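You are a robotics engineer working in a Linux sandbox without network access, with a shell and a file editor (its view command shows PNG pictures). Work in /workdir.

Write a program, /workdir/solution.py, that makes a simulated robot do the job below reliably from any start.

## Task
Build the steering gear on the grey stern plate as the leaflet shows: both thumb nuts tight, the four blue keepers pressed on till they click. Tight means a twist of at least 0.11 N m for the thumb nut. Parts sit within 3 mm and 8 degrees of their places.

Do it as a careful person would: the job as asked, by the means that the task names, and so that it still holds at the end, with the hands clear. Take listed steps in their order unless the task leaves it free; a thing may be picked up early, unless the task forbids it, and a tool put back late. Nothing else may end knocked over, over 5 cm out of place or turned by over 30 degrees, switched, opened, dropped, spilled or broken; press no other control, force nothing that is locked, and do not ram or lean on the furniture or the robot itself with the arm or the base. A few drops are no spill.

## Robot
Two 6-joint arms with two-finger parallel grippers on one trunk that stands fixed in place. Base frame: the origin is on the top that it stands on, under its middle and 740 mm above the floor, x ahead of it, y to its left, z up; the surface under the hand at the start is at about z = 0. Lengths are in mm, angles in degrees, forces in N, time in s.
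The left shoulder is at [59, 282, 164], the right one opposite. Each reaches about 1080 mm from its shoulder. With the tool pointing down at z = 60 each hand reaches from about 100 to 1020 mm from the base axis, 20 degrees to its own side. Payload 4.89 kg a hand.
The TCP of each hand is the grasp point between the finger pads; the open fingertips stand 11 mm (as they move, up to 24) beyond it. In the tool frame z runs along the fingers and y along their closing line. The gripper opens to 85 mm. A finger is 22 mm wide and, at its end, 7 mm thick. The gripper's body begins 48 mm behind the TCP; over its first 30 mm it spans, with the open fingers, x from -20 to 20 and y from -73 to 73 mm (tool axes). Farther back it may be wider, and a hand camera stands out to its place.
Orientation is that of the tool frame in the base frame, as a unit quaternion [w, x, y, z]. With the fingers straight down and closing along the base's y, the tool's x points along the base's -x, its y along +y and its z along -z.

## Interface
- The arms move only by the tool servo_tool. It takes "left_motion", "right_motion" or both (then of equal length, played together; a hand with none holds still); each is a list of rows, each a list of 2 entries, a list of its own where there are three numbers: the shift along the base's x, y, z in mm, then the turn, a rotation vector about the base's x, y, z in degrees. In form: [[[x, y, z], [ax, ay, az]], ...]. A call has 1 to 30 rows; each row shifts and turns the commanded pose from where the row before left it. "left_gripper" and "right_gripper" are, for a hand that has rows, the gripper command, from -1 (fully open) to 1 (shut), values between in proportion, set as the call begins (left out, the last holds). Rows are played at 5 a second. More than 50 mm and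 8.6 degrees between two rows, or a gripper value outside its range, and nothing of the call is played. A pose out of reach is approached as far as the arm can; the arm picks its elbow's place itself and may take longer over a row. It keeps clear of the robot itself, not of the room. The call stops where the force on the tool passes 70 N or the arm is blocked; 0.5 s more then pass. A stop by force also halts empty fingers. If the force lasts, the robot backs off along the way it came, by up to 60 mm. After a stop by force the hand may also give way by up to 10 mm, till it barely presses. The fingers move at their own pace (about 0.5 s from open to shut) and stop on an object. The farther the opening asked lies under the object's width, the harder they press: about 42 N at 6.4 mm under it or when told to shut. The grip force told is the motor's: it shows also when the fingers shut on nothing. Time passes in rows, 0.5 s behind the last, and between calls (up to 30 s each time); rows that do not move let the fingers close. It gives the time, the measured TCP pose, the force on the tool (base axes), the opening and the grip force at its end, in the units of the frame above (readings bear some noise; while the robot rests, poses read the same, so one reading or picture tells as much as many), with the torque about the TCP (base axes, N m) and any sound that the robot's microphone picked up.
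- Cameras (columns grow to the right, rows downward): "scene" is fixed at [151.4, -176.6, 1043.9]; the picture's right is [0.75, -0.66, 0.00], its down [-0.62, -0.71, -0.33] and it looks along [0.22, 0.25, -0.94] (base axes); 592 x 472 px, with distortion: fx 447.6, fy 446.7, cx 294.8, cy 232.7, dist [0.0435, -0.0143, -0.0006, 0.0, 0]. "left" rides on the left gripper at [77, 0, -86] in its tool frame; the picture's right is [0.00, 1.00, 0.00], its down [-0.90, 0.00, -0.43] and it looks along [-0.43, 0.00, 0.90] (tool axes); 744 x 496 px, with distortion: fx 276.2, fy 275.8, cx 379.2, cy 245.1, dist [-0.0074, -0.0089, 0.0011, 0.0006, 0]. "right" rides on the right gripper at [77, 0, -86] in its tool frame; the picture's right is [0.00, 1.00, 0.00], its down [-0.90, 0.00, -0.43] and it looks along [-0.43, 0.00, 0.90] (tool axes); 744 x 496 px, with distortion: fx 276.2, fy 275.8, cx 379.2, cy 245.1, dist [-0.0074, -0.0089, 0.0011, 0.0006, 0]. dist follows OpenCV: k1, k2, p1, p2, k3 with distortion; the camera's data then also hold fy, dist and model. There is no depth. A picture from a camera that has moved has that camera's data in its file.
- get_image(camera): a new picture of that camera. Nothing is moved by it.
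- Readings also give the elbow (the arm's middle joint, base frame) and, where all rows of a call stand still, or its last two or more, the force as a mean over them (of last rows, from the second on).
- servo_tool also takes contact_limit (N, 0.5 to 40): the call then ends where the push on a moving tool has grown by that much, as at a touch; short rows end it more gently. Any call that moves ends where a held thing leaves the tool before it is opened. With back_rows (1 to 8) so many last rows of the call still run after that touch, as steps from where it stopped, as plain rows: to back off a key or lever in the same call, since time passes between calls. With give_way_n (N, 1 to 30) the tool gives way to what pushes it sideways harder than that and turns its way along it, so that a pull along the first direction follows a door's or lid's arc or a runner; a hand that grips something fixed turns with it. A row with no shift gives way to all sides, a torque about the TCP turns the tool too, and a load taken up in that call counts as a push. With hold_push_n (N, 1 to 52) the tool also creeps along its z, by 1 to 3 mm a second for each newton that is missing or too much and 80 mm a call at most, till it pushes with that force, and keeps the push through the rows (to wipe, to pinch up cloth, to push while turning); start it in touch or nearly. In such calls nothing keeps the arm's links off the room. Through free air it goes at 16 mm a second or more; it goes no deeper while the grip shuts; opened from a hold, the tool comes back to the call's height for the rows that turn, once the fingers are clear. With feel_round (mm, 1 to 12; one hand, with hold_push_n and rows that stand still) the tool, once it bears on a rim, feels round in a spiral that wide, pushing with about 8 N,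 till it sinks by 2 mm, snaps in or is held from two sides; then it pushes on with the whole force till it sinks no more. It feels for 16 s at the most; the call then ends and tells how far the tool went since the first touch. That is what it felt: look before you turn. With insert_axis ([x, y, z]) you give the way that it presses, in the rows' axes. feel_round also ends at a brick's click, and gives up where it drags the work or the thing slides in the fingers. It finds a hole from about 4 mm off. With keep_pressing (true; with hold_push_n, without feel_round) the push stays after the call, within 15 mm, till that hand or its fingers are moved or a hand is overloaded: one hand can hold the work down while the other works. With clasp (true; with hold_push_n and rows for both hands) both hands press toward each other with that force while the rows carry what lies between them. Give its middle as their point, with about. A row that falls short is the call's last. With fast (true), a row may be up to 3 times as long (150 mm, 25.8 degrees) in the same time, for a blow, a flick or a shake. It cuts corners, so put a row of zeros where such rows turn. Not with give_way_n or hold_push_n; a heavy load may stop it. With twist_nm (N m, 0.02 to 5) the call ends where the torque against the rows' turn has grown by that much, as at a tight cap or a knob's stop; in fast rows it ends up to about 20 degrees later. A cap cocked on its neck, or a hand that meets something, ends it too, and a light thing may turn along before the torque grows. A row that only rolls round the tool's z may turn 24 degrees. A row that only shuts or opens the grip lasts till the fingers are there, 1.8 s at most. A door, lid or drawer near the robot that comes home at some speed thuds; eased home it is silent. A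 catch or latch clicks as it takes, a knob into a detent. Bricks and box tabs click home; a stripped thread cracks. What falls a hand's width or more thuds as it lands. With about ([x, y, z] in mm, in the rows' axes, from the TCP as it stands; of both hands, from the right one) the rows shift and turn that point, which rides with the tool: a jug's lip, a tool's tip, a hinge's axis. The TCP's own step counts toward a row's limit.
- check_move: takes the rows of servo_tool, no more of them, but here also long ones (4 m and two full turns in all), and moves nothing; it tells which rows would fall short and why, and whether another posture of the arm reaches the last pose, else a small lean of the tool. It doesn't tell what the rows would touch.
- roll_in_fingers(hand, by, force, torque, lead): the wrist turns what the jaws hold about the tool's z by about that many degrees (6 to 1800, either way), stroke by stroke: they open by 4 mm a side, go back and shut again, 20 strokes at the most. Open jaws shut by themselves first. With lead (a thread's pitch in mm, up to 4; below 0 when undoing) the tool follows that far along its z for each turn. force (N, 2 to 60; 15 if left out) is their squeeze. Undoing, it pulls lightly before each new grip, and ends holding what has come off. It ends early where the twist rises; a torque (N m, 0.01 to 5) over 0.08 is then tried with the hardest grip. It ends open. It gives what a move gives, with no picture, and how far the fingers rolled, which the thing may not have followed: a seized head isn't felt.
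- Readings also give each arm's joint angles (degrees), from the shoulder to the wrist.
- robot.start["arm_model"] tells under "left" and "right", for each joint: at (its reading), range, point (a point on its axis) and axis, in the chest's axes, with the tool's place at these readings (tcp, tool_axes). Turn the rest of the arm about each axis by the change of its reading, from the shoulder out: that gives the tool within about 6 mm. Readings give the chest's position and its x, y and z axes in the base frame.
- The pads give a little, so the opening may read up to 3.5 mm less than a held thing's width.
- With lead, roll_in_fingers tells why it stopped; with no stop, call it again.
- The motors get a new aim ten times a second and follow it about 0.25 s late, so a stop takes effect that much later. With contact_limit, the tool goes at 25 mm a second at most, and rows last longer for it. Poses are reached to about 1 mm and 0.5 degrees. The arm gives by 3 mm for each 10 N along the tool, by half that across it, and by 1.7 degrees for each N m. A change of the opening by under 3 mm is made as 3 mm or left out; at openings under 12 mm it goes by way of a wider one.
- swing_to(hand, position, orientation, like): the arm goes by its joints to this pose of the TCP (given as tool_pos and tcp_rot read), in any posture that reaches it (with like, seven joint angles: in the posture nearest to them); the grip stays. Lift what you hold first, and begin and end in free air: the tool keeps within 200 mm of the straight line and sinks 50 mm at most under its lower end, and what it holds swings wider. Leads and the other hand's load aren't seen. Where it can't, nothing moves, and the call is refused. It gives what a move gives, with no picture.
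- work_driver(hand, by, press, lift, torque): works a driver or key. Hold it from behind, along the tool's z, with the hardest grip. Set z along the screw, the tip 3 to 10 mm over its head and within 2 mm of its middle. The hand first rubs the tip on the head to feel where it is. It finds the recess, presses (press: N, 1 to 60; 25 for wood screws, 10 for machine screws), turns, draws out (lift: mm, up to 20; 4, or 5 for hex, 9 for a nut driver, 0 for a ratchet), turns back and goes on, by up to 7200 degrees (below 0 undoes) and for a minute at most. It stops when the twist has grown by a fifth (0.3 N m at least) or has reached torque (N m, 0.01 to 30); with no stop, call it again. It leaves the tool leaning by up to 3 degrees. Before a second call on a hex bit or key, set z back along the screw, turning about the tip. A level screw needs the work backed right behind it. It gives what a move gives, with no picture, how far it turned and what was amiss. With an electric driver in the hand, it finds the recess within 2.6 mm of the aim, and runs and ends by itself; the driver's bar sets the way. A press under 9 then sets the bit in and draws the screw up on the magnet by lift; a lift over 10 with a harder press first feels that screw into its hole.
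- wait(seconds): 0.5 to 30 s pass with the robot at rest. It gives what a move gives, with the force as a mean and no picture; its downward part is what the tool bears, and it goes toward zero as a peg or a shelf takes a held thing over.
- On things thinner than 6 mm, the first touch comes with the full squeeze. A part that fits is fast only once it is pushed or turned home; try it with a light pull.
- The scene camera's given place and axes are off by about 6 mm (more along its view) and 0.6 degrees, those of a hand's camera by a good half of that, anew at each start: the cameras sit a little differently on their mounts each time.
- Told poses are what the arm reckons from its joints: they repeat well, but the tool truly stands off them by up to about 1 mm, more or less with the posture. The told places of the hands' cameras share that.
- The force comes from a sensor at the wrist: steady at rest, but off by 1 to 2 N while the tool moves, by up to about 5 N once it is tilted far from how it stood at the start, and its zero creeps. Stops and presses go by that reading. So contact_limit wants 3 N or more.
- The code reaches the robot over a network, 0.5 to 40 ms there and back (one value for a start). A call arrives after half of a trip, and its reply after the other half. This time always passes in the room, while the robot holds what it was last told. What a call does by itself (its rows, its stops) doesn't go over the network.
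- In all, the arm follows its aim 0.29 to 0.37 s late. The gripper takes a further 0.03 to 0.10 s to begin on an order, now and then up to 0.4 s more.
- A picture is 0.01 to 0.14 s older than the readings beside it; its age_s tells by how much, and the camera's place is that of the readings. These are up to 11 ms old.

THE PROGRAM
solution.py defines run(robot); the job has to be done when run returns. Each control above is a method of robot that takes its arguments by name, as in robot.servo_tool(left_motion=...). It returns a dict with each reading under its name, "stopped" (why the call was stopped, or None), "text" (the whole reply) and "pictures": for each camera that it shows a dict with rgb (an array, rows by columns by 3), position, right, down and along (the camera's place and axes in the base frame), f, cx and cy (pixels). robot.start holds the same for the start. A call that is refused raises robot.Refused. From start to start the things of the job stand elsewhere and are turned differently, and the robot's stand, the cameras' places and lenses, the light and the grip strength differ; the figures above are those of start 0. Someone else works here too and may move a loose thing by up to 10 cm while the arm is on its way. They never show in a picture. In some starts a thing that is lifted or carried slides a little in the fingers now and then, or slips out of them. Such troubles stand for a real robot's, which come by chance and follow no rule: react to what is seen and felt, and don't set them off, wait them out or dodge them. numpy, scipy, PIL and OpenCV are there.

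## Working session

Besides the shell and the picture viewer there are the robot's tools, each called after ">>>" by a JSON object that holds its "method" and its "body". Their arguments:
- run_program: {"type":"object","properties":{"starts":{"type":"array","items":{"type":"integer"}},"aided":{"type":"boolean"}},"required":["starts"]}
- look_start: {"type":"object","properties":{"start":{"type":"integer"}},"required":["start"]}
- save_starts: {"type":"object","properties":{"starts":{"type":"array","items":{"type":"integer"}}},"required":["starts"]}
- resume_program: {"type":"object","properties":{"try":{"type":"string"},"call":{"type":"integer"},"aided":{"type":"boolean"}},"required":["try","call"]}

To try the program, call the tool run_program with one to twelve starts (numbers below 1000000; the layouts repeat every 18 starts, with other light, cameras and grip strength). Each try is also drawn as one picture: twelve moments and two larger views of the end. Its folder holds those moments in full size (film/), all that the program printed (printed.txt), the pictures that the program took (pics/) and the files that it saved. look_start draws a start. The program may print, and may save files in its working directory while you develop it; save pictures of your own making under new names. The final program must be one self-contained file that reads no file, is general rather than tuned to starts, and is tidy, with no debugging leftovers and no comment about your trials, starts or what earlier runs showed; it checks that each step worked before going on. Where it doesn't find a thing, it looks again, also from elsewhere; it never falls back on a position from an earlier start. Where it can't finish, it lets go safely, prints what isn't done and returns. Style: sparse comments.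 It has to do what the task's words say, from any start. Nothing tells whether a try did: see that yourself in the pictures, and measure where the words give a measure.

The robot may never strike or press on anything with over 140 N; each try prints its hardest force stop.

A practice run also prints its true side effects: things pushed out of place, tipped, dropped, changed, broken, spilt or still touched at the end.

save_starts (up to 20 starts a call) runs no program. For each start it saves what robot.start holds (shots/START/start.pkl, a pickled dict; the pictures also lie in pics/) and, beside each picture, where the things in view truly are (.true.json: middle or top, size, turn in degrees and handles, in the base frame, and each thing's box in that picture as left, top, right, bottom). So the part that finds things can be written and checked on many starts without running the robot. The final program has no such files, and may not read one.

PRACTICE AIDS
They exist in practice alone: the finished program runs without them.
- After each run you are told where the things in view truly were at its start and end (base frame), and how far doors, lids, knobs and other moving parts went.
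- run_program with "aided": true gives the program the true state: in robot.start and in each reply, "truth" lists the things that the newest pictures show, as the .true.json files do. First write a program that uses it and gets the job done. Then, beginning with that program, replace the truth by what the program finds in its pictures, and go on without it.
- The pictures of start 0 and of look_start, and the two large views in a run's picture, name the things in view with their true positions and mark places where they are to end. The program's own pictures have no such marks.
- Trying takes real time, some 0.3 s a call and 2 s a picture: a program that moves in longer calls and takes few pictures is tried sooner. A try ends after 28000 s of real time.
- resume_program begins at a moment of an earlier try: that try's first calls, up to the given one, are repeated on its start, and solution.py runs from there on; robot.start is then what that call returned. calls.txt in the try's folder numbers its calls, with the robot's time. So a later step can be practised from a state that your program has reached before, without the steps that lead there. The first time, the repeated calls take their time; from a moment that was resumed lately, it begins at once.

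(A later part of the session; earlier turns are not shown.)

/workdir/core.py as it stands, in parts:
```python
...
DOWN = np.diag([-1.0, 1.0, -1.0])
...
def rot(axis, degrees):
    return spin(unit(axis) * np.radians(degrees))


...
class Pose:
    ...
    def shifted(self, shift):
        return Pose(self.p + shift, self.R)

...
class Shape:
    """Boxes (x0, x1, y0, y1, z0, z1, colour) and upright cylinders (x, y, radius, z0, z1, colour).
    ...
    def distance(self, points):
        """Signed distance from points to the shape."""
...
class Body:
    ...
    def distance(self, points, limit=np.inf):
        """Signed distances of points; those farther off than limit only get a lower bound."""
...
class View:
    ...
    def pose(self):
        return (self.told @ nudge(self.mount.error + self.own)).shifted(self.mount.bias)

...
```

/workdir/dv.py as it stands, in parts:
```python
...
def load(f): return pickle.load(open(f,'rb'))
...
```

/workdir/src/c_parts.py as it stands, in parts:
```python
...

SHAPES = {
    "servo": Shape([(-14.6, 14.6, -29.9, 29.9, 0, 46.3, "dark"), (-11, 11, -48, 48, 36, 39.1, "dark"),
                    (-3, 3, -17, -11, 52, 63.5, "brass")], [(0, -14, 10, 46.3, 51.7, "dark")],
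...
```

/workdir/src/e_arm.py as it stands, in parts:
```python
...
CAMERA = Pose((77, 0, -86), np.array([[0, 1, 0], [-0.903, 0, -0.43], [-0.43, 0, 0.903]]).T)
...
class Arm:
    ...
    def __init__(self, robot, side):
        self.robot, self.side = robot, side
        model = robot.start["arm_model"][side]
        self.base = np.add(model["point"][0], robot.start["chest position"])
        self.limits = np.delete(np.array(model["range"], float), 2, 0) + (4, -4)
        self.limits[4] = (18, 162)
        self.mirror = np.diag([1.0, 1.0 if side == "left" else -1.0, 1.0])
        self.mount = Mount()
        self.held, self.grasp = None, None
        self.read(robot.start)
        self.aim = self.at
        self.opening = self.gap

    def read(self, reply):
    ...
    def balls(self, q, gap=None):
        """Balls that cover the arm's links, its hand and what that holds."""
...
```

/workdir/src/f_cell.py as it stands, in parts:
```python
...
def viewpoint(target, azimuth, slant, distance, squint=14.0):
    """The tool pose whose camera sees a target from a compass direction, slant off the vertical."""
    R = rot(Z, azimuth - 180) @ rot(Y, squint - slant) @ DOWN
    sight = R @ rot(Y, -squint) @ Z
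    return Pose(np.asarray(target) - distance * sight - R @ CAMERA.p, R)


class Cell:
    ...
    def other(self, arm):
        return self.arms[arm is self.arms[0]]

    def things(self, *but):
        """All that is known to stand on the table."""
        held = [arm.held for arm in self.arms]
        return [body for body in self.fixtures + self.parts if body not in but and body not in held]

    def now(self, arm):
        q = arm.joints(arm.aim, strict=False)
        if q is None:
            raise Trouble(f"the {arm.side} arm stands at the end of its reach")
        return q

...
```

```bash
cd /workdir; cat src/f_cell.py src/h_survey.py
```

```text
# ---------------------------------------------------------------- moving about

OPEN = 85.2
LINK_BALLS = 36


def block(x0, x1, y0, y1, top, frame=Pose()):
    return Body(Shape([(x0, x1, y0, y1, 0, top)], step=max(10.0, (x1 - x0) / 30)), frame, "zone")


def viewpoint(target, azimuth, slant, distance, squint=14.0):
    """The tool pose whose camera sees a target from a compass direction, slant off the vertical."""
    R = rot(Z, azimuth - 180) @ rot(Y, squint - slant) @ DOWN
    sight = R @ rot(Y, -squint) @ Z
    return Pose(np.asarray(target) - distance * sight - R @ CAMERA.p, R)


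class Cell:
    """Both arms, what stands round them, and moves that keep clear of it."""

    def __init__(self, robot):
        self.arms = [Arm(robot, side) for side in SIDES]
        self.fixtures, self.parts = [], []
        mast = Body(Shape([], [(0, 0, 60, 0, 1100)], step=20), Pose((20, 0, 0)), "zone")
        scene = Body(Shape([], [(0, 0, 80, -70, 70)], step=20), Pose(robot.start["pictures"]["scene"]["position"]), "zone")
        self.zones = [mast, scene]
        self.floor = 285.0
        self.random = np.random.default_rng(0)

    def other(self, arm):
        return self.arms[arm is self.arms[0]]

    def things(self, *but):
        """All that is known to stand on the table."""
        held = [arm.held for arm in self.arms]
        return [body for body in self.fixtures + self.parts if body not in but and body not in held]

    def now(self, arm):
        q = arm.joints(arm.aim, strict=False)
        if q is None:
            raise Trouble(f"the {arm.side} arm stands at the end of its reach")
        return q

    def room(self, arm, joints, gap=None, hand=True, alone=False):
        """The arm's least clearance at each set of joint angles; without hand, the fingers may be near things."""
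        balls = np.array([arm.balls(q, gap) for q in joints])
        own = np.linalg.norm(balls[:, :13, None, :3] - balls[:, None, LINK_BALLS - 5:, :3], axis=3)
        own = (own - balls[:, :13, None, 3] - balls[:, None, LINK_BALLS - 5:, 3]).min((1, 2))
        balls = balls[:, 3:]
        centres, radii = balls[..., :3].reshape(-1, 3), balls[..., 3]
        room = balls[..., 2].copy()
        room[:, LINK_BALLS - 3:] -= self.floor
        for body in self.things():
            room = np.minimum(room, body.distance(centres, 110).reshape(room.shape))
        if not hand:
            room[:, LINK_BALLS - 3:] = np.inf
        for body in self.zones:
            room = np.minimum(room, body.distance(centres, 110).reshape(room.shape))
        other = self.other(arm)
        theirs = other.balls(self.now(other))[:3 if alone else None]
        room = np.minimum(room, (cdist(centres, theirs[:, :3]) - theirs[:, 3]).min(1).reshape(room.shape))
        return np.minimum((room - radii).min(1), own)

    def clear(self, arm, pose, margin=8.0, **options):
        q = arm.joints(pose)
        return q is not None and self.room(arm, [q], **options)[0] > margin

    def routes(self, arm, goal):
        """Ways to a pose, shortest first: straight up, across by the joints, straight down."""
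        def column(pose, level):
            count = int(np.ceil(max(level - pose.p[2], 0) / 25))
            return [pose.shifted(Z * rise) for rise in np.linspace(0, max(level - pose.p[2], 0), count + 1)]

        def usable(poses):
            joints = [arm.joints(pose, strict=False) for pose in poses]
            if any(q is None for q in joints):
                return False
            room = self.room(arm, joints, hand=False)
            return room.min() > min(6.0, room[0] - 1)

        def across(*stops):
            joints = np.vstack([np.linspace(a, b, 2 + int(np.abs((b - a) / (3, 3, 3, 5, 6, 8)).max()))[1:]
                                for a, b in zip(stops, stops[1:])])
            if min(self.room(arm, joints[::4]).min(), self.room(arm, stops).min()) > 9 < self.room(arm, joints).min():
                return [arm.forward(q)[0] for q in joints]

        ends = []
        for level in (0, 70, 105, 140, 180, 230, 320, 400):
            up, down = column(arm.aim, level), column(goal, level)
            if (len(up) + len(down) > 2 or not level) and usable(up) and usable(down):
                ends.append((up[1:], arm.joints(up[-1], strict=False), arm.joints(down[-1], strict=False), down[-2::-1]))
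                middle = across(*ends[-1][1:3])
                if middle:
                    yield up[1:] + middle + down[-2::-1]
        ends = [end for end in ends if self.room(arm, end[1:3]).min() > 9]
        for attempt in range(150 if ends else 0):
            up, a, b, down = ends[self.random.integers(len(ends))]
            vias = [a + (b - a) * share + self.random.normal((0, -12, -12, -10, 0, 0), (25, 20, 20, 25, 15, 20))
                    for share in np.sort(self.random.random(1 + attempt % 2))]
            middle = across(a, *np.clip(vias, *arm.limits.T), b)
            if middle:
                yield up + middle + down

    def travel(self, arm, goal, shoo=True):
        """Takes the tool to a pose; the other arm makes way if it has to."""
        if max(arm.aim.gap_to(goal)) < 0.01:
            return
        for route in itertools.islice(self.routes(arm, goal), 6):
            if arm.allowed(route):
                return arm.glide(*thinned(arm.aim, route))
        if not shoo:
            raise Trouble(f"the {arm.side} arm finds no way")
        self.make_way(arm, [goal])
        self.travel(arm, goal, shoo=False)

    def make_way(self, arm, poses, wanted=60.0):
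        """Parks the other arm well away from where this one is and from these poses of it."""
        other = self.other(arm)
        joints = [q for q in (arm.joints(pose, strict=False) for pose in poses) if q is not None]
        joints += [q + (self.now(arm) - q) * share for q in joints[:1] for share in (0.25, 0.5, 0.75, 1)]
        swept = np.vstack([arm.balls(q)[3:] for q in joints])

        def apart(q):
            balls = other.balls(q)[3:]
            return (cdist(balls[:, :3], swept[:, :3]) - balls[:, 3:] - swept[:, 3]).min()

        here = self.now(other)
        places = [np.array([q1, q2, q3, q2 + q3 + lift, 90, here[5] * 0.5]) for q1 in range(-160, 101, 20)
                  for q2, q3, lift in ((-10, 100, 0), (-35, 115, 30), (-10, 70, 60), (-40, 80, 70))]
        places = [q for q, room in zip(places, self.room(other, places, alone=True)) if room > 30]
        merit = [min(apart(q), wanted) - 0.05 * np.abs(q - here)[:4].sum() for q in places]
        for i in np.argsort(merit)[::-1][:8]:
            if merit[i] <= min(apart(here), wanted):
                return
            try:
                return self.travel(other, other.forward(places[i])[0], shoo=False)
            except Trouble:
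                continue

    def look(self, arm):
        """A picture from the arm's camera, taken at rest."""
        other = self.other(arm)
        other.read(arm.rest())
        picture = arm.robot.get_image(camera=arm.side)["pictures"][arm.side]
        balls = np.vstack([arm.forward(self.now(arm))[1][:LINK_BALLS - 12], other.forward(self.now(other))[1]])
        return View(picture, arm.mount, arm.bodies()[:2] + other.bodies(), balls)

    def look_from(self, choices, shoo=True):
        """A picture from the first of these (arm, pose) that can be reached, or None."""
        tries = 0
        for arm, pose in choices:
            if tries < 4 and self.clear(arm, pose, 10, alone=shoo):
                tries += 1
                try:
                    self.travel(arm, pose, shoo)
                except Trouble:
                    continue
                return self.look(arm)
        return None


def thinned(start, route):
    """The route with only as many poses as the rows need."""
    kept, skipped = [start], []
    for pose, after in zip(route, route[1:]):
        skipped.append(pose.p)
        distance, turn = kept[-1].gap_to(after)
        line = unit(after.p - kept[-1].p + 1e-9)
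        if distance > 47 or turn > 8.2 or np.linalg.norm(np.cross(skipped - kept[-1].p, line), axis=1).max() > 1:
            kept.append(pose)
            skipped = []
    return kept[1:] + route[-1:]


# ---------------------------------------------------------------- the survey

LEVEL = spreads(20, 20, 20, 0.15, 0.15, 5)


def outward(arm):
    return 1 if arm.side == "left" else -1


class Survey(Cell):
    """Finds the plate, the leaflet and the parts, and keeps the cameras true to the plate."""

    def find_fixtures(self):
        for arm in self.arms:
            arm.glide(arm.aim.shifted(Z * max(2.0, 330 - arm.aim.p[2])), gap=OPEN)
        overviews = []
        for attempt in range(3):
            for arm, (x, y, azimuth) in itertools.product(self.arms, ((420, 60, 180), (330, 30, 90))):
                target = (x - 70 * attempt, (y + 90 * attempt) * outward(arm), 0)
                view = self.look_from((arm, viewpoint(target, (azimuth + turn) * outward(arm), 20, 440))
                                      for turn in (0, -25, 25, -50))
                overviews += [view] if view else []
            self.plate = Body(PLATE, guess_plate(overviews), "plate")
            for arm in self.arms:
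                arm.mount.error[:] = 0
            fit(overviews, [(self.plate, spreads(20, 20, 1, 0.1, 0.1, 5))], reach=14, mounts=True)
            if agreement(overviews, self.plate, slack=1.5)[0] > 0.4:
                break
        else:
            raise Trouble("the stern plate isn't in sight")
        frame = self.plate.pose
        self.leaflet = Body(LEAFLET, guess_leaflet(overviews, frame), "leaflet")
        fit(overviews, [(self.leaflet, spreads(8, 8, 0.5, 0.2, 0.2, 2))], [self.plate], reach=6)
        self.fixtures = [self.plate, Body(STANDS, frame, "stands"), Body(RACK, frame, "rack"), self.leaflet]
        self.zones += [Body(Shape([(0, 335, -213, 213, -200, -1)], step=20), self.leaflet.pose, "zone"),
                       block(-400, 450, 315, 900, 50, frame), block(100, 450, 430, 900, 290, frame)]
        self.floor = 85.0
        self.overviews = overviews
        self.views = [view for arm in self.arms for view in self.calibrate(arm)]
        for body in self.fixtures[1:3]:
            body.pose = self.plate.pose

    def calibrate(self, arm):
        """Finds from pictures of the plate how the arm's camera sits and how far its reckoning is off."""
        views = []
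        for x, azimuth, slant, distance in ((-50, 40, 18, 250), (-50, 90, 45, 235), (-30, 130, 16, 215),
                                            (-60, 180, 42, 230), (-50, 225, 16, 240)):
            view = self.look_from((arm, viewpoint(self.plate.pose((x, 0, 25)), (azimuth + turn) * outward(arm), slant, distance + back))
                                  for back in (0, 30, 70) for turn in (0, 20, -20))
            views += [view] if view else []
        seen = Body(PLATE, self.plate.pose, "plate")
        for reach in (16, 4):
            fit(views, [(seen, LEVEL)], reach=reach, mounts=True)
        if len(views) < 3 or agreement(views, seen)[0] < 0.5:
            raise Trouble(f"the {arm.side} camera doesn't show the plate clearly")
        if arm is self.arms[0]:
            self.plate.pose = seen.pose.shifted(-Z * seen.pose((-50, 0, 0))[2])
        shift = self.plate.pose((-50, 0, 50)) - seen.pose((-50, 0, 50))
        arm.mount.bias += shift
        arm.aim, arm.at = arm.aim.shifted(shift), arm.at.shifted(shift)
        arm.mount.grey = plate_grey(views, self.plate)
        return views

    def sweep(self, turn=0.0):
        """Pictures of the whole work place from above."""
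        views = []
        for arm in self.arms:
            rows = (20, 200) if arm.side == "left" else (-160, -350)
            for x, y in [(x, rows[0]) for x in (-210, -30, 150)] + [(x, rows[1]) for x in (150, -30, -210)]:
                target = self.plate.pose((x, y, 0))
                azimuth = (60 if x > 0 else 100) * outward(arm) + turn
                view = self.look_from((hand, viewpoint(target, azimuth + swing, slant, distance))
                                      for hand in (arm, self.other(arm)) for slant, distance in ((14, 290), (28, 340))
                                      for swing in (0, 30, -30, 60, -60, 90, -90, 130, -130, 180))
                views += [view] if view else []
        return views
```

```bash
cd /workdir; cat src/g_find.py; cat dv.py dev_rec.py dev1.py t6.py t7.py
```

```text
# ---------------------------------------------------------------- finding the fixtures

def greenness(rgb):
    rgb = np.asarray(rgb, np.float32)
    return (rgb[..., 1] - (rgb[..., 0] + rgb[..., 2]) / 2) / (rgb.sum(-1) + 30)


def sample(image, uv):
    uv = np.clip(np.round(uv).astype(int), 0, np.array(image.shape[1::-1]) - 1)
    return image[uv[..., 1], uv[..., 0]]


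def mean_map(views, images, points):
    """The mean over the views of what their images hold at points; 0 where none shows them."""
    total, count = np.zeros(len(points)), np.zeros(len(points))
    for view, image in zip(views, images):
        seen = view.shows(points)
        total += seen * sample(image, view.project(points))
        count += seen
    return total / np.maximum(count, 1)


def guess_plate(views):
    """The plate's pose, from the grey patches that it and its stands make on the green mat."""
    cell, half = 4.0, 68
    grid = np.stack(np.meshgrid(np.arange(-150, 850, cell), np.arange(-650, 650, cell), [8.0], indexing="ij"), -1)[:, :, 0]
    grey = [np.clip((0.08 - greenness(view.smooth())) * 25, -1, 1) for view in views]
    plan = mean_map(views, grey, grid.reshape(-1, 3)).reshape(grid.shape[:2]).astype(np.float32)
    patch = np.stack(np.meshgrid(*[np.arange(-half, half + 1) * cell] * 2, [2.0], indexing="ij"), -1).reshape(-1, 3)
    found = []
    for yaw in range(0, 360, 6):
        local = patch @ rot(Z, yaw)
        apart = np.minimum(*[Body(shape, Pose()).distance(local, 30) for shape in (PLATE, STANDS)])
        pattern = np.select([apart < 0, apart < 28], [1 / np.sum(apart < 0), -1 / np.sum((apart >= 0) & (apart < 28))])
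        match = cv2.matchTemplate(plan, pattern.reshape(2 * half + 1, -1).astype(np.float32), cv2.TM_CCORR)
        i, j = np.unravel_index(match.argmax(), match.shape)
        found.append((match[i, j], Pose(grid[i + half, j + half] * (1, 1, 0), rot(Z, yaw))))
    return max(found, key=lambda pair: pair[0])[1]


def guess_leaflet(views, plate):
    """The leaflet's pose: the sloping white face beyond the plate."""
    face = np.array([(x, y, 0) for x in (6, 40, 100) for y in np.linspace(-203, 203, 15)])
    beside = np.array([(x, y, 0) for x in (6, 40, 100) for y in (-220, 220)] * 3
                      + [(-7, y, 9) for y in np.linspace(-203, 203, 15)])
    white = []
    for view in views:
        level = np.median(sample(view.smooth(), view.project(plate([(-50, y, 12) for y in range(-80, 0, 4)]))))
        white.append(np.clip(2 * view.smooth().min(2) / max(level, 60) - 1, 0, 1))

    def best(xs, ys, yaws):
        poses = [Pose((x, y, LEAFLET_FOOT), rot(Z, yaw) @ rot(Y, -LEAFLET_SLOPE)) for x in xs for y in ys for yaw in yaws]
        shade = mean_map(views, white, np.vstack([pose(np.vstack([face, beside])) for pose in poses])).reshape(len(poses), -1)
        return poses[np.argmax(shade[:, :len(face)].mean(1) - shade[:, len(face):].mean(1))]

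    ahead = heading(plate.R[:, 0])
    pose = best(plate.p[0] + np.arange(120, 400, 10), plate.p[1] + np.arange(-300, 300, 15), ahead + np.arange(-12, 13, 4))
    return best(pose.p[0] + np.arange(-12, 13, 3), pose.p[1] + np.arange(-16, 17, 4), heading(pose.R[:, 0]) + np.arange(-4, 5))


def plate_grey(views, plate):
    points = plate.pose([(x, y, 12.2) for x in range(-70, -15, 10) for y in range(-80, 81, 10)])
    return np.median(np.vstack([sample(view.smooth(), view.project(points))[view.shows(points, [plate])]
                                for view in views]), axis=0).astype(np.float32)


# ---------------------------------------------------------------- finding the parts

VOXEL = 3.0
GREY_KINDS = ("servo", "horn", "nut")
SURE = 0.66


def colour_masks(view, behind):
    """For each kind of part: the pixels that speak for it, and those that say nothing.

    behind names, for every third pixel, the known thing that would show there without the part.
    """
    def showing(*names):
        return np.kron(np.isin(behind, names), np.ones((3, 3), bool))[:view.size[1], :view.size[0]]

    def tint(low, high, least, darkest=0.12):
        return ((hue - low) % 360 < high - low) & (rich > least) & (light > darkest)

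    hue, rich, light = cv2.split(cv2.cvtColor(view.smooth() / view.mount.grey, cv2.COLOR_RGB2HSV))
    masks = {"red tiller": tint(-15, 14, 0.45), "green tiller": tint(112, 143, 0.52, 0.08),
             "drag link": tint(16, 35, 0.45), "tie bar": tint(43, 64, 0.45, 0.6),
             "keeper": tint(208, 245, 0.3, 0.25), "bush": tint(33, 46, 0.45) | tint(33, 108, 0.5) & (light < 0.9)}
    masks = {kind: (mask, showing(kind)) for kind, mask in masks.items()}
    table, grey = showing("table"), rich < 0.23
    paler, darker = np.zeros((2, *table.shape), bool)
    for name in ("plate", "stands"):
        flat = cv2.erode(showing(name).astype(np.float32), np.ones((5, 5)))
        usual = cv2.blur(light * flat, (61, 61)) / (cv2.blur(flat, (61, 61)) + 1e-6)
        paler |= (flat > 0) & (light > 1.2 * usual)
        darker |= (flat > 0) & (light < 0.7 * usual)
    warm = tint(10, 60, 0.045, 0.3) & showing("plate", "stands")
    dark = (light < 0.75) & (grey | tint(190, 260, 0, 0)) | (light < 0.1)
    masks["servo"] = dark & (table | darker), dark
    masks["horn"] = grey & (light > 0.6) & (table | paler | warm), grey & ~table
    masks["nut"] = grey & (table | paler | warm), ~table
    return masks


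def clouds(views, known, kinds, low, high):
    """For each kind, the points between two corners that most views show in its colour."""
    axes = [np.arange(a, b, VOXEL, dtype=np.float32) for a, b in zip(low, high)]
    points = np.stack(np.meshgrid(*axes, indexing="ij"), -1).reshape(-1, 3)
    alive = np.arange(len(points))
    yes, no = np.zeros((2, len(kinds), len(points)), np.float32)
    names = np.array([body.name for body in known] + ["robot", "table"])
    for view in views:
        depth, height, which = view.depths(known)
        behind = names[which]
        for name, level in (("plate", 13.5), ("stands", 5.3)):
            behind[(behind == name) & (np.abs(height - level) > 1)] = "post"
        local = view.pose.local(points[alive]).astype(np.float32)
        uv = np.round(view.pixels(local)).astype(int)
        inside = np.flatnonzero((local[:, 2] > 40) & (uv >= 0).all(1) & (uv < view.size).all(1))
        distance = np.linalg.norm(local[inside], axis=1)
        visible = distance < depth[uv[inside, 1] // 3, uv[inside, 0] // 3] + 1
        at, (u, v) = alive[inside[visible]], uv[inside[visible]].T
        weight = np.minimum(1.0, 330 / distance[visible]) ** 2
        masks = colour_masks(view, behind)
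        for k, kind in enumerate(kinds):
            mask, mute = masks[kind]
            mask = mask & ~mute if kind not in GREY_KINDS else cv2.erode(mask.astype(np.uint8), np.ones((3, 3)))
            hit = cv2.dilate(mask.astype(np.uint8), np.ones((5, 5) if kind in GREY_KINDS else (3, 3)))[v, u] > 0
            yes[k, at] += weight * hit
            no[k, at] += weight * ~hit * np.where(mute[v, u], 0.3, 1)
        alive = alive[(no[:, alive] < 2.5 + yes[:, alive]).any(0)]
    solid = (yes > min(1.6, 0.45 * len(views))) & (no < 0.4 * yes)
    return {kind: points[solid[k]].astype(float) for k, kind in enumerate(kinds)}


def clumps(cloud, known, margin):
    """The cloud's separate clumps outside the known things."""
    for body in known:
        cloud = cloud[body.distance(cloud, 6) > max(margin, 3 * (body.name == "leaflet"))]
    if len(cloud) < 8:
        return []
    cells = tuple(np.round((cloud - cloud.min(0)) / VOXEL).astype(int).T)
    solid = np.zeros(np.max(cells, axis=1) + 1, bool)
    solid[cells] = True
    labels = ndimage.label(solid, np.ones((3, 3, 3)))[0][cells]
    return [cloud[labels == label] for label in np.unique(labels) if np.sum(labels == label) >= 8]


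@functools.lru_cache(maxsize=None)
def coloured_core(kind):
    """Points that fill the part, without its pins and stock."""
    shape = SHAPES[kind]
    points = np.stack(np.meshgrid(*[np.arange(a + 0.7, b, 1.5) for a, b in zip(shape.low, shape.high)]), -1).reshape(-1, 3)
    thick = Shape(shape.boxes, shape.cylinders[shape.cylinders[:, 2] > 4], step=10)
    return points[thick.distance(points) < 0.8]


def long_axis(points):
    return np.linalg.eigh(np.cov(points.T))[1][:, -1]


def guesses(kind, clump, near):
    """The poses that a part may have in a clump of its colour."""
    core = coloured_core(kind)
    if kind in ROUND:
        turns = [between(Z, axis) for axis in [Z, -Z] + [rot(Z, yaw) @ (1, 0, 0.1) for yaw in range(0, 360, 30)]]
    else:
        boxy = kind in ("servo", "horn")
        axis = long_axis(clump * (1, 1, not boxy))
        own = (Y if kind == "servo" else X) if boxy else long_axis(core)
        rolls = range(0, 360, 90) if boxy else (0, 45, 90, 135) if kind in LINKS else range(0, 360, 30)
        level = [rot(Z, heading(sign * axis)) @ between(own, (1, 0, sign * axis[2] / np.hypot(*axis[:2])))
                 if kind != "servo" else rot(Z, heading(sign * axis) - 90) for sign in (1, -1)]
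        turns = [rot(axis, roll) @ R for roll in rolls for R in level[:1 if kind in LINKS else 2]]
    poses = []
    frame = rot(Z, heading(long_axis(clump)))
    for R in turns:
        turned = core @ R.T
        spans = [np.percentile(points @ frame, (2, 98), axis=0).mean(0) for points in (clump, turned)]
        body = Body(SHAPES[kind], Pose(frame @ (spans[0] - spans[1]), R))
        drop = headroom(body, near)
        poses.append(body.pose.shifted(-Z * (drop if abs(drop) < 14 else 0)))
    return poses


def headroom(body, near):
    """How far a body would fall; below zero where it is sunk in."""
    points = body.points
    drops = [points[:, 2].min()]
    for thing in near:
        lifts = np.arange(-15, 6.0)
        free = [thing.distance(points[::3] + Z * lift, 1).min() > -1.5 for lift in lifts]
        if free[-1] and not all(free):
            drops.append(-lifts[np.flatnonzero(np.logical_not(free))[-1]] - 2)
    return min(drops)


def fitness(body, views, near):
    """How well a body shows in the views where it is, and rests on something there (0 to 1)."""
    score, count = agreement(views, body, near, slack=1.0)
    gap = min([body.points[:, 2].min()] + [body.clearance(thing) for thing in near])
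    return score * min(1, count / 60) / (1 + 0.12 * max(0, abs(gap) - 2))


def best_views(views, body, others, count):
    """The views that show a body best, from directions that differ."""
    marks = body.points[::max(1, len(body.points) // 25)]
    merit = np.array([view.shows(marks, others).mean() * min(view.scale(body.middle), 2.0) for view in views])
    sights = unit([view.pose.p - body.middle for view in views])
    chosen = []
    while len(chosen) < count and merit.max() > 0.1:
        chosen.append(views[merit.argmax()])
        merit *= np.clip(np.linalg.norm(sights - sights[merit.argmax()], axis=1) / 0.6, 0, 1)
    return chosen


def refit(body, views, near, reach, cameras=False):
    fit(views, [(body, spreads(4, 4, 4, 10, 10, 10))], others=near, reach=reach, cameras=cameras)
    return body


def settle(bodies, views, near):
    """The best of these guesses once they are fitted to the views, and its fitness."""
    def ranked(bodies):
        return sorted(((body, fitness(body, views, near)) for body in bodies), key=lambda pair: -pair[1])

    leaders = [body for body, _ in ranked(refit(body, views, near, 6) for body in bodies)[:3]]
    best = leaders[0]
    leaders += [Body(best.shape, best.pose.shifted(4 * way), best.name) for way in np.vstack([best.pose.R.T, -best.pose.R.T])]
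    return ranked(refit(body, views, near, 4) for body in leaders)[0]


def identify(kind, clump, views, known):
    """The part that fits a clump best, and how surely it is one (0 to 1)."""
    near = [body for body in known if body.distance(clump.mean(0)[None])[0] < 110]
    bodies = [Body(SHAPES[kind], pose, kind) for pose in guesses(kind, clump, near)]
    views = best_views(views, bodies[0], near, 4)
    if len(views) < 2:
        return bodies[0], 0.0
    body, score = settle(bodies, views, near)
    return body, score * min(1.0, 1.6 * np.mean(body.distance(clump) < 6))


def find_parts(views, known, wanted, low, high):
    """The wanted parts (kind: how many) that show between two corners, each with its sureness."""
    found = []
    cloud = clouds(views, known, list(wanted), low, high)
    for kind in sorted(wanted, key=list(KIT).index):
        size = len(coloured_core(kind)) / 8 * 1.5 + 60
        for _ in range(wanted[kind]):
            things = known + [body for body, _ in found]
            best = None, 0.45
            candidates = clumps(cloud[kind], things, 3.5 if kind in GREY_KINDS else 0)
            for clump in sorted(candidates, key=lambda clump: abs(np.log(len(clump) / size)))[:6]:
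                if best[1] < SURE and 0.08 < len(clump) / size < 6:
                    best = max(best, identify(kind, clump, views, things), key=lambda pair: pair[1])
            if best[0]:
                found.append(best)
                cloud[kind] = cloud[kind][best[0].distance(cloud[kind], 8) > 5]
    return found
# development helpers on top of core
from core import *
import pickle,glob,json,time
np.set_printoptions(precision=2,suppress=True,linewidth=200)
def load(f): return pickle.load(open(f,'rb'))
def mkview(pic,mount,gap=85.3):
    v=View(pic,mount); v.blockers=gripper_at(v.told@CAMERA.inv(),gap)[:2]; return v
def sheet(ims,n,f):
    ims=list(ims)
    while len(ims)%n: ims.append(np.zeros_like(ims[0]))
    cv2.imwrite(f,np.vstack([np.hstack(ims[i:i+n]) for i in range(0,len(ims),n)]))
def show(view,t,half,bodies=(),size=500,label=None,gam=0.7,others=()):
    u=view.project(np.array(t,float)); h=half*view.scale(np.array(t,float)); s=size/(2*h)
    M=np.array([[s,0,size/2-u[0]*s],[0,s,size/2-u[1]*s]])
    im=cv2.warpAffine(view.rgb[...,::-1],M,(size,size),flags=cv2.INTER_CUBIC)
    im=np.ascontiguousarray((255*(im/255.)**gam).astype(np.uint8))
    for b in bodies:
        _,uv,_=view.outline(b,[o for o in list(bodies)+list(others) if o is not b])
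        for q in uv@M[:,:2].T+M[:,2]: cv2.circle(im,tuple(int(round(x*16)) for x in q),14,(255,0,255),-1,cv2.LINE_AA,4)
    if label: cv2.putText(im,label,(5,20),0,0.6,(0,0,255),2)
    return im
def whole(view,bodies=(),k=1,label=None,gam=0.7):
    im=cv2.resize(view.rgb[...,::-1],None,fx=k,fy=k,interpolation=cv2.INTER_CUBIC)
    im=np.ascontiguousarray((255*(im/255.)**gam).astype(np.uint8))
    for b in bodies:
        _,uv,_=view.outline(b,[o for o in bodies if o is not b])
        for q in (uv+0.5)*k-0.5: cv2.circle(im,tuple(int(round(x*16)) for x in q),8,(255,0,255),-1,cv2.LINE_AA,4)
    if label: cv2.putText(im,label,(5,20),0,0.6,(0,0,255),2)
    return im
def tri(pairs):
    A=np.zeros((3,3));b=np.zeros(3)
    for v,u in pairs:
        d=v.rays([u])[0]; M=np.eye(3)-np.outer(d,d); A+=M; b+=M@v.pose.p
    return np.linalg.solve(A,b)
def unpack(d,mounts):
    m=mounts.setdefault(d['side'],Mount()); m.error[:]=d['error']; m.bias[:]=d['bias']
    R=d['told'][1]
    pic=dict(position=d['told'][0],right=R[:,0],down=R[:,1],along=R[:,2],f=d['focus'][0],fy=d['focus'][1],cx=d['centre'][0],cy=d['centre'][1],dist=d['dist'],rgb=d['jpg'])
    (p,R,g),(p2,R2,g2)=d['hands']
    v=View(pic,m,gripper_at(Pose(p,R),g)[:2]+gripper_at(Pose(p2,R2),g2),d['balls']); v.own=d['own'].copy(); v.side=d['side']; return v
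SURV={int(f.split('start')[1].split('/')[0])%18:f for f in sorted(glob.glob('/workdir/runs/0[01][019]_start*/survey.pkl'))}
def survey(L):
    d=load(SURV[L]); M={}
    out={k:[unpack(x,M) for x in d[k]] for k in ('over','cal','sweep')}
    out['plate']=P=Pose(*d['plate']); lf=Body(LEAFLET_FACE,Pose(d['leaflet'][0]*(1,1,0)+(0,0,5),rot(Z,heading(d['leaflet'][1][:,0]))@rot(Y,-LEAFLET_SLOPE)))
    fit(out['over']+out['sweep'],[(lf,spreads(8,8,0.5,0.1,0.1,2))],reach=14,cameras=False); out['leaflet']=lf.pose
    out['fixtures']=[Body(PLATE,P,'plate'),Body(STANDS,P,'stands'),Body(RACK,P,'rack'),Body(LEAFLET,out['leaflet'],'leaflet'),Body(Shape([(-70,45,-45,45,100,215)],[(0,0,53,0,100),(60,420,92,0,60),(60,-420,92,0,60)],step=20),Pose(),'trunk')]
    for side,m in M.items(): m.grey=plate_grey([v for v in out['cal'] if v.side==side],out['fixtures'][0])
    return out
NAMES={'steering servo':'servo','rudder bush':'bush','servo horn':'horn','thumb nut':'nut','link keeper':'keeper','red tiller':'red tiller','green tiller':'green tiller','tie bar':'tie bar','drag link':'drag link'}
def truth(L):
    seen={}
    for f in glob.glob(f'/workdir/shots/{L}/pics/*.true.json'):
        for t in json.load(open(f))['things']:
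            if t['name'] in NAMES: seen[(t['name'],tuple(t['centre']))]=dict(t,kind=NAMES[t['name']])
    return list(seen.values())
import pickle,time
def pack(v):
    return dict(jpg=v.rgb,told=(v.told.p,v.told.R),focus=v.focus,centre=v.centre,dist=v.dist,own=v.own,side=v.side,error=v.mount.error.copy(),bias=v.mount.bias.copy(),balls=v.balls,hands=v.hands)
_look=Cell.look
def look(self,arm):
    v=_look(self,arm); v.side=arm.side; v.hands=[(a.at.p,a.at.R,a.gap) for a in (arm,self.other(arm))]; return v
Cell.look=look
def run(robot):
    np.set_printoptions(precision=1,suppress=True)
    s=Survey(robot)
    t=time.process_time()
    try:
        s.find_fixtures()
    except Trouble as e:
        print(e); return
    print('plate',s.plate.pose.p,np.degrees(rotvec(s.plate.pose.R)),'leaflet',s.leaflet.pose.p,round(heading(s.leaflet.pose.R[:,0]),1),[ (a.mount.error[:3],a.mount.bias) for a in s.arms])
    sw=s.sweep()
    print(len(s.overviews),len(s.views),len(sw),round(time.process_time()-t),s.arms[0].text[:20])
    pickle.dump(dict(over=[pack(v) for v in s.overviews],cal=[pack(v) for v in s.views],sweep=[pack(v) for v in sw],plate=(s.plate.pose.p,s.plate.pose.R),leaflet=(s.leaflet.pose.p,s.leaflet.pose.R)),open('survey.pkl','wb'))
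from dv import *
import sys,core
for L in map(int,sys.argv[1:]):
    s=survey(L); P=s['plate']; vs=s['sweep']+s['cal']
    t=time.time()
    f=find_parts(vs,s['fixtures'],KIT,(max(30,P.p[0]-340),P.p[1]-480,1.5),(P.p[0]+320,P.p[1]+295,68))
    T=truth(L); out=[]
    for b,sc in f:
        tt=min((t for t in T if t['kind']==b.name),key=lambda t:np.linalg.norm(t['centre']-b.middle)); d=np.linalg.norm(tt['centre']-b.middle)
        tilt=angle(b.pose.R[:,2],Z)
        if b.name in LINKS: tilt=min(tilt,180-tilt)
        bad=d>5 or abs(tilt-tt['tilt'])>8
        out.append(f"{b.name[:4]} {sc:.2f}"+(f" **d{d:.0f} tilt{tilt:.0f}/{tt['tilt']} {P.local(b.middle).round()}**" if bad else ''))
    print('L',L,round(time.time()-t),len(f),'|'.join(out),flush=True)
    pickle.dump([(b.name,b.pose.p,b.pose.R) for b,_ in f],open(f'v/found{L}.pkl','wb'))
from dv import *
import sys
ims=[]
for a in sys.argv[1:]:
    L,k,i=a.split(','); L=int(L); s=survey(L); vs=s['sweep']+s['cal']
    B=[Body(SHAPES[n],Pose(p,R),n) for n,p,R in load(f'v/found{L}.pkl')]
    t=[t for t in truth(L) if t['kind'].startswith(k)]
    t=max(t,key=lambda t:min(np.linalg.norm(b.middle-t['centre']) for b in B if b.name==t['kind']))
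    probe=Body(SHAPES[t['kind']],Pose(np.array(t['centre'])-SHAPES[t['kind']].middle))
    bv=best_views(vs,probe,s['fixtures'],5)
    near=[b for b in B if np.linalg.norm(b.middle-t['centre'])<30]
    ims+=[show(v,t['centre'],int(i),near,size=300,label=f'L{L}',others=s['fixtures']) for v in bv]+[np.zeros((300,300,3),np.uint8)]*(5-len(bv))
sheet(ims,5,'v/a.png')
```

View /workdir/start0/pics/000_scene.png

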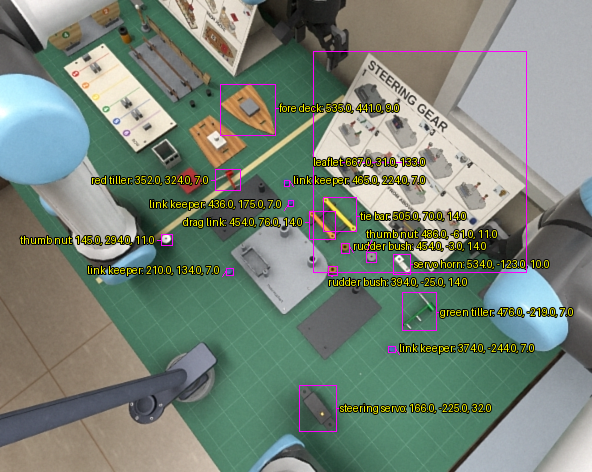

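```bash
cd /workdir; ls runs runs/003_start0 v | head -80; python3 -c "
import json
d=json.load(open('shots/0/pics/000_scene.true.json')) if 0 else None
import glob
f=glob.glob('shots/0/pics/*scene*.true.json')[0]
d=json.load(open(f))
print(d.keys())
for t in d['things']: print(t)
"
```

```text
runs:
002_start1
003_start0
004_start0
005_start0
006_start0
007_start0
008_start0
009_start0
010_start1
010_start2
010_start3
010_start4
010_start5
010_start7
011_start24
011_start26
011_start27
011_start28
011_start29
011_start30
011_start31
011_start32
011_start33
011_start34
011_start35

runs/003_start0:
calls.txt
film
film.png
leaf0.pkl
leaf1.pkl
leaf2.pkl
leaf3.pkl
leaf4.pkl
leaf5.pkl
leaf6.pkl
leaf7.pkl
leaf8.pkl
leaf9.pkl
pics
printed.txt
solution.py

v:
a.png
b.png
c.png
found0.pkl
found1.pkl
found10.pkl
found11.pkl
found12.pkl
found13.pkl
found14.pkl
found15.pkl
found16.pkl
found17.pkl
found2.pkl
found3.pkl
found4.pkl
found5.pkl
found6.pkl
found7.pkl
found8.pkl
found9.pkl
sc0.png
sc1.png
sc2.png
dict_keys(['time_s', 'things'])
{'name': 'steering servo', 'centre': [166.0, -225.0, 32.0], 'size': [96.0, 30.0, 64.0], 'yaw': -92.0, 'tilt': 0, 'foot_top_z': [0.0, 64.0], 'box': [299, 385, 336, 431]}
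{'name': 'rudder bush', 'centre': [454.0, -3.0, 14.0], 'size': [19.0, 19.0, 28.0], 'yaw': 112.0, 'tilt': 0, 'foot_top_z': [0.0, 28.0], 'box': [341, 243, 349, 253]}
{'name': 'rudder bush', 'centre': [394.0, -25.0, 14.0], 'size': [19.0, 19.0, 28.0], 'yaw': 23.0, 'tilt': 0, 'foot_top_z': [0.0, 28.0], 'box': [328, 266, 337, 275]}
{'name': 'red tiller', 'centre': [352.0, 324.0, 7.0], 'size': [16.0, 55.0, 51.0], 'yaw': 81.0, 'tilt': 90, 'foot_top_z': [-2.0, 16.0], 'box': [215, 169, 240, 190]}
{'name': 'green tiller', 'centre': [476.0, -219.0, 7.0], 'size': [16.0, 85.0, 51.0], 'yaw': 0.0, 'tilt': 90, 'foot_top_z': [-2.0, 16.0], 'box': [402, 292, 436, 330]}
{'name': 'servo horn', 'centre': [534.0, -123.0, 10.0], 'size': [16.0, 45.0, 19.0], 'yaw': 177.0, 'tilt': 0, 'foot_top_z': [0.0, 19.0], 'box': [393, 254, 410, 274]}
{'name': 'tie bar', 'centre': [505.0, 70.0, 14.0], 'size': [114.0, 14.0, 5.0], 'yaw': -90.0, 'tilt': 0, 'foot_top_z': [12.0, 17.0], 'box': [323, 197, 356, 231]}
{'name': 'drag link', 'centre': [454.0, 76.0, 14.0], 'size': [90.0, 14.0, 5.0], 'yaw': -91.0, 'tilt': 0, 'foot_top_z': [12.0, 17.0], 'box': [309, 211, 335, 239]}
{'name': 'thumb nut', 'centre': [145.0, 294.0, 11.0], 'size': [22.0, 22.0, 22.0], 'yaw': -40.0, 'tilt': 0, 'foot_top_z': [0.0, 22.0], 'box': [161, 234, 172, 245]}
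{'name': 'thumb nut', 'centre': [486.0, -61.0, 11.0], 'size': [22.0, 22.0, 22.0], 'yaw': 154.0, 'tilt': 0, 'foot_top_z': [0.0, 22.0], 'box': [366, 252, 376, 262]}
{'name': 'link keeper', 'centre': [210.0, 134.0, 7.0], 'size': [14.0, 14.0, 13.0], 'yaw': -88.0, 'tilt': 0, 'foot_top_z': [0.0, 13.0], 'box': [226, 268, 233, 275]}
{'name': 'link keeper', 'centre': [465.0, 224.0, 7.0], 'size': [14.0, 14.0, 13.0], 'yaw': -77.0, 'tilt': 0, 'foot_top_z': [0.0, 13.0], 'box': [284, 180, 289, 186]}
{'name': 'link keeper', 'centre': [374.0, -244.0, 7.0], 'size': [14.0, 14.0, 13.0], 'yaw': 174.0, 'tilt': 0, 'foot_top_z': [0.0, 13.0], 'box': [388, 346, 395, 352]}
{'name': 'link keeper', 'centre': [436.0, 175.0, 7.0], 'size': [14.0, 14.0, 13.0], 'yaw': -3.0, 'tilt': 0, 'foot_top_z': [0.0, 13.0], 'box': [288, 200, 293, 206]}
{'name': 'leaflet', 'centre': [667.0, 31.0, 133.0], 'size': [420.0, 193.0, 265.0], 'yaw': -89.0, 'tilt': 0, 'foot_top_z': [0.0, 265.0], 'box': [313, 51, 526, 272]}
{'name': 'fore deck', 'centre': [535.0, 441.0, 9.0], 'size': [167.0, 104.0, 18.0], 'yaw': -90.0, 'tilt': 0, 'foot_top_z': [0.0, 18.0], 'box': [220, 84, 275, 135]}
```

```bash
cd /workdir
python3 - <<'E'
import re
p='src/c_parts.py'; s=open(p).read()
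s=s.replace('''SHAPES = {
    "servo"''','''TRUNK = Shape([(-70, 45, -45, 45, 100, 215)], [(0, 0, 53, 0, 100), (60, 420, 92, 0, 60), (60, -420, 92, 0, 60)], step=12)

SHAPES = {
    "servo"''')
open(p,'w').write(s)

p='src/f_cell.py'; s=open(p).read()
s=s.replace('''def viewpoint(target, azimuth, slant, distance, squint=14.0):
    """The tool pose whose camera sees a target from a compass direction, slant off the vertical."""
    R = rot(Z, azimuth - 180) @ rot(Y, squint - slant) @ DOWN
    sight = R @ rot(Y, -squint) @ Z
    return Pose(np.asarray(target) - distance * sight - R @ CAMERA.p, R)
''','''def viewpoint(target, azimuth, slant, distance, roll=0.0, squint=14.0):
    """The tool pose whose camera sees a target from a compass direction, slant off the vertical."""
    frame = rot(Z, azimuth - 180) @ rot(Y, -slant)
    R = frame @ rot(Z, roll) @ rot(Y, squint) @ DOWN
    return Pose(np.asarray(target) + distance * frame[:, 2] - R @ CAMERA.p, R)


def backed(pose, distance):
    return pose.shifted(-distance * pose.R[:, 2])
''')
s=s.replace('''        for body in self.things():
            room = np.minimum(room, body.distance(centres, 110).reshape(room.shape))
        if not hand:''','''        for body in self.things():
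            if body.name != "trunk":
                room = np.minimum(room, body.distance(centres, 110).reshape(room.shape))
        if not hand:''')
s=s.replace('''        theirs = other.balls(self.now(other))[:3 if alone else None]
''','''        theirs = np.vstack([other.balls(q) for q in [self.now(other)] + other.booked])[:3 if alone else None]
''')
open(p,'w').write(s)

p='src/e_arm.py'; s=open(p).read()
s=s.replace('''        self.held, self.grasp = None, None
''','''        self.held, self.grasp, self.booked = None, None, []
''')
open(p,'w').write(s)
E
grep -n "stopped\|sound" runs/006_start0/printed.txt | head -20; head -c 1500 runs/006_start0/calls.txt
```

```text
12: touch 21.1 [279.8, -269.5, 10.7] [0.0, -0.1, 0.5] 85.3 0.2 stopped in row 22 (right hand): the force on the tool changed by as much as was asked; the commanded pose now lies on the row's line, as far along as the tool got
14: touch 27.6 [279.5, -270.1, 17.3] [-0.1, 0.4, 0.6] 64.3 0.1 stopped in row 14 (right hand): the force on the tool changed by as much as was asked; the commanded pose now lies on the row's line, as far along as the tool got
16: touch 33.7 [280.5, -269.8, 22.0] [0.4, 0.3, 0.9] 42.5 0.2 stopped in row 11 (right hand): the force on the tool changed by as much as was asked; the commanded pose now lies on the row's line, as far along as the tool got
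18: touch 39.5 [279.9, -270.0, 23.1] [0.3, -0.1, 0.7] 29.6 0.1 stopped in row 9 (right hand): the force on the tool changed by as much as was asked; the commanded pose now lies on the row's line, as far along as the tool got
20: touch 45.3 [280.2, -269.6, 23.9] [-0.5, 0.5, 0.9] 21.1 0.1 stopped in row 9 (right hand): the force on the tool changed by as much as was asked; the commanded pose now lies on the row's line, as far along as the tool got
22: touch 50.9 [280.0, -270.9, 24.2] [0.4, 0.3, 0.8] 11.2 0.2 stopped in row 8 (right hand): the force on the tool changed by as much as was asked; the commanded pose now lies on the row's line, as far along as the tool got
24: touch 56.6 [280.3, -269.4, 23.6] [0.2, 0.7, 0.9] 0.0 29.0 stopped in row 8 (right hand): the force on the tool changed by as much as was asked; the commanded pose now lies on the row's line, as far along as the tool got
45:stopped in row 8 (right hand): the force on the tool changed by as much as was asked; the commanded pose now lies on the row's line, as far along as the tool got
57:fast touch 69.7 [280.5, -269.4, 23.8] [-0.1, 0.1, 1.7] 0.0 30.0 stopped in row 4 (right hand): the force on the tool changed by as much as was asked; the commanded pose now lies on the row's line, as far along as the tool got
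1 2.3 s servo_tool
2 4.0 s servo_tool
3 5.5 s wait
4 6.3 s servo_tool
5 7.2 s servo_tool
6 8.1 s servo_tool
7 8.9 s servo_tool
8 9.8 s servo_tool
9 10.7 s servo_tool
10 11.5 s servo_tool
11 12.4 s servo_tool
12 13.3 s servo_tool
13 14.1 s servo_tool
14 15.2 s wait
15 15.2 s get_image
16 16.2 s servo_tool
17 21.1 s servo_tool
18 22.2 s servo_tool
19 23.2 s wait
20 23.2 s get_image
21 24.1 s servo_tool
22 27.6 s servo_tool
23 29.0 s servo_tool
24 30.1 s wait
25 30.1 s get_image
26 31.0 s servo_tool
27 33.7 s servo_tool
28 35.2 s servo_tool
29 36.2 s wait
30 36.3 s get_image
31 37.2 s servo_tool
32 39.5 s servo_tool
33 41.0 s servo_tool
34 42.1 s wait
35 42.1 s get_image
36 43.0 s servo_tool
37 45.3 s servo_tool
38 46.8 s servo_tool
39 47.8 s wait
40 47.9 s get_image
41 48.8 s servo_tool
42 50.9 s servo_tool
43 52.4 s servo_tool
44 53.4 s wait
45 53.5 s get_image
46 54.3 s servo_tool
47 56.6 s servo_tool
48 58.1 s wait
49 59.0 s servo_tool
50 59.8 s servo_tool
51 60.7 s servo_tool
52 61.5 s servo_tool
53 62.4 s servo_tool
54 63.9 s wait
55 64.8 s servo_tool
56 65.7 s servo_tool
57 66.5 s servo_tool
58 67.4 s servo_tool
59 68.3 s servo_tool
60 69.7 s servo_tool
61 70.6 s servo_tool
62 72.3 s servo_tool
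63 73.8 s wait
64 74.8 s servo_tool
65 76.7 s servo_tool
66 79.8 s servo_tool
67 81.2 s servo_tool
68 83.5 s servo_tool
69 84.5 s wait
70 84.6 s get_image
71 87.7 s servo_tool
72 88.5 s servo_tool
73 89.6 s wait
74 89.6 s get_image
75 90.9 s servo_tool
76 91.7 s servo_tool
77 92.8 
```

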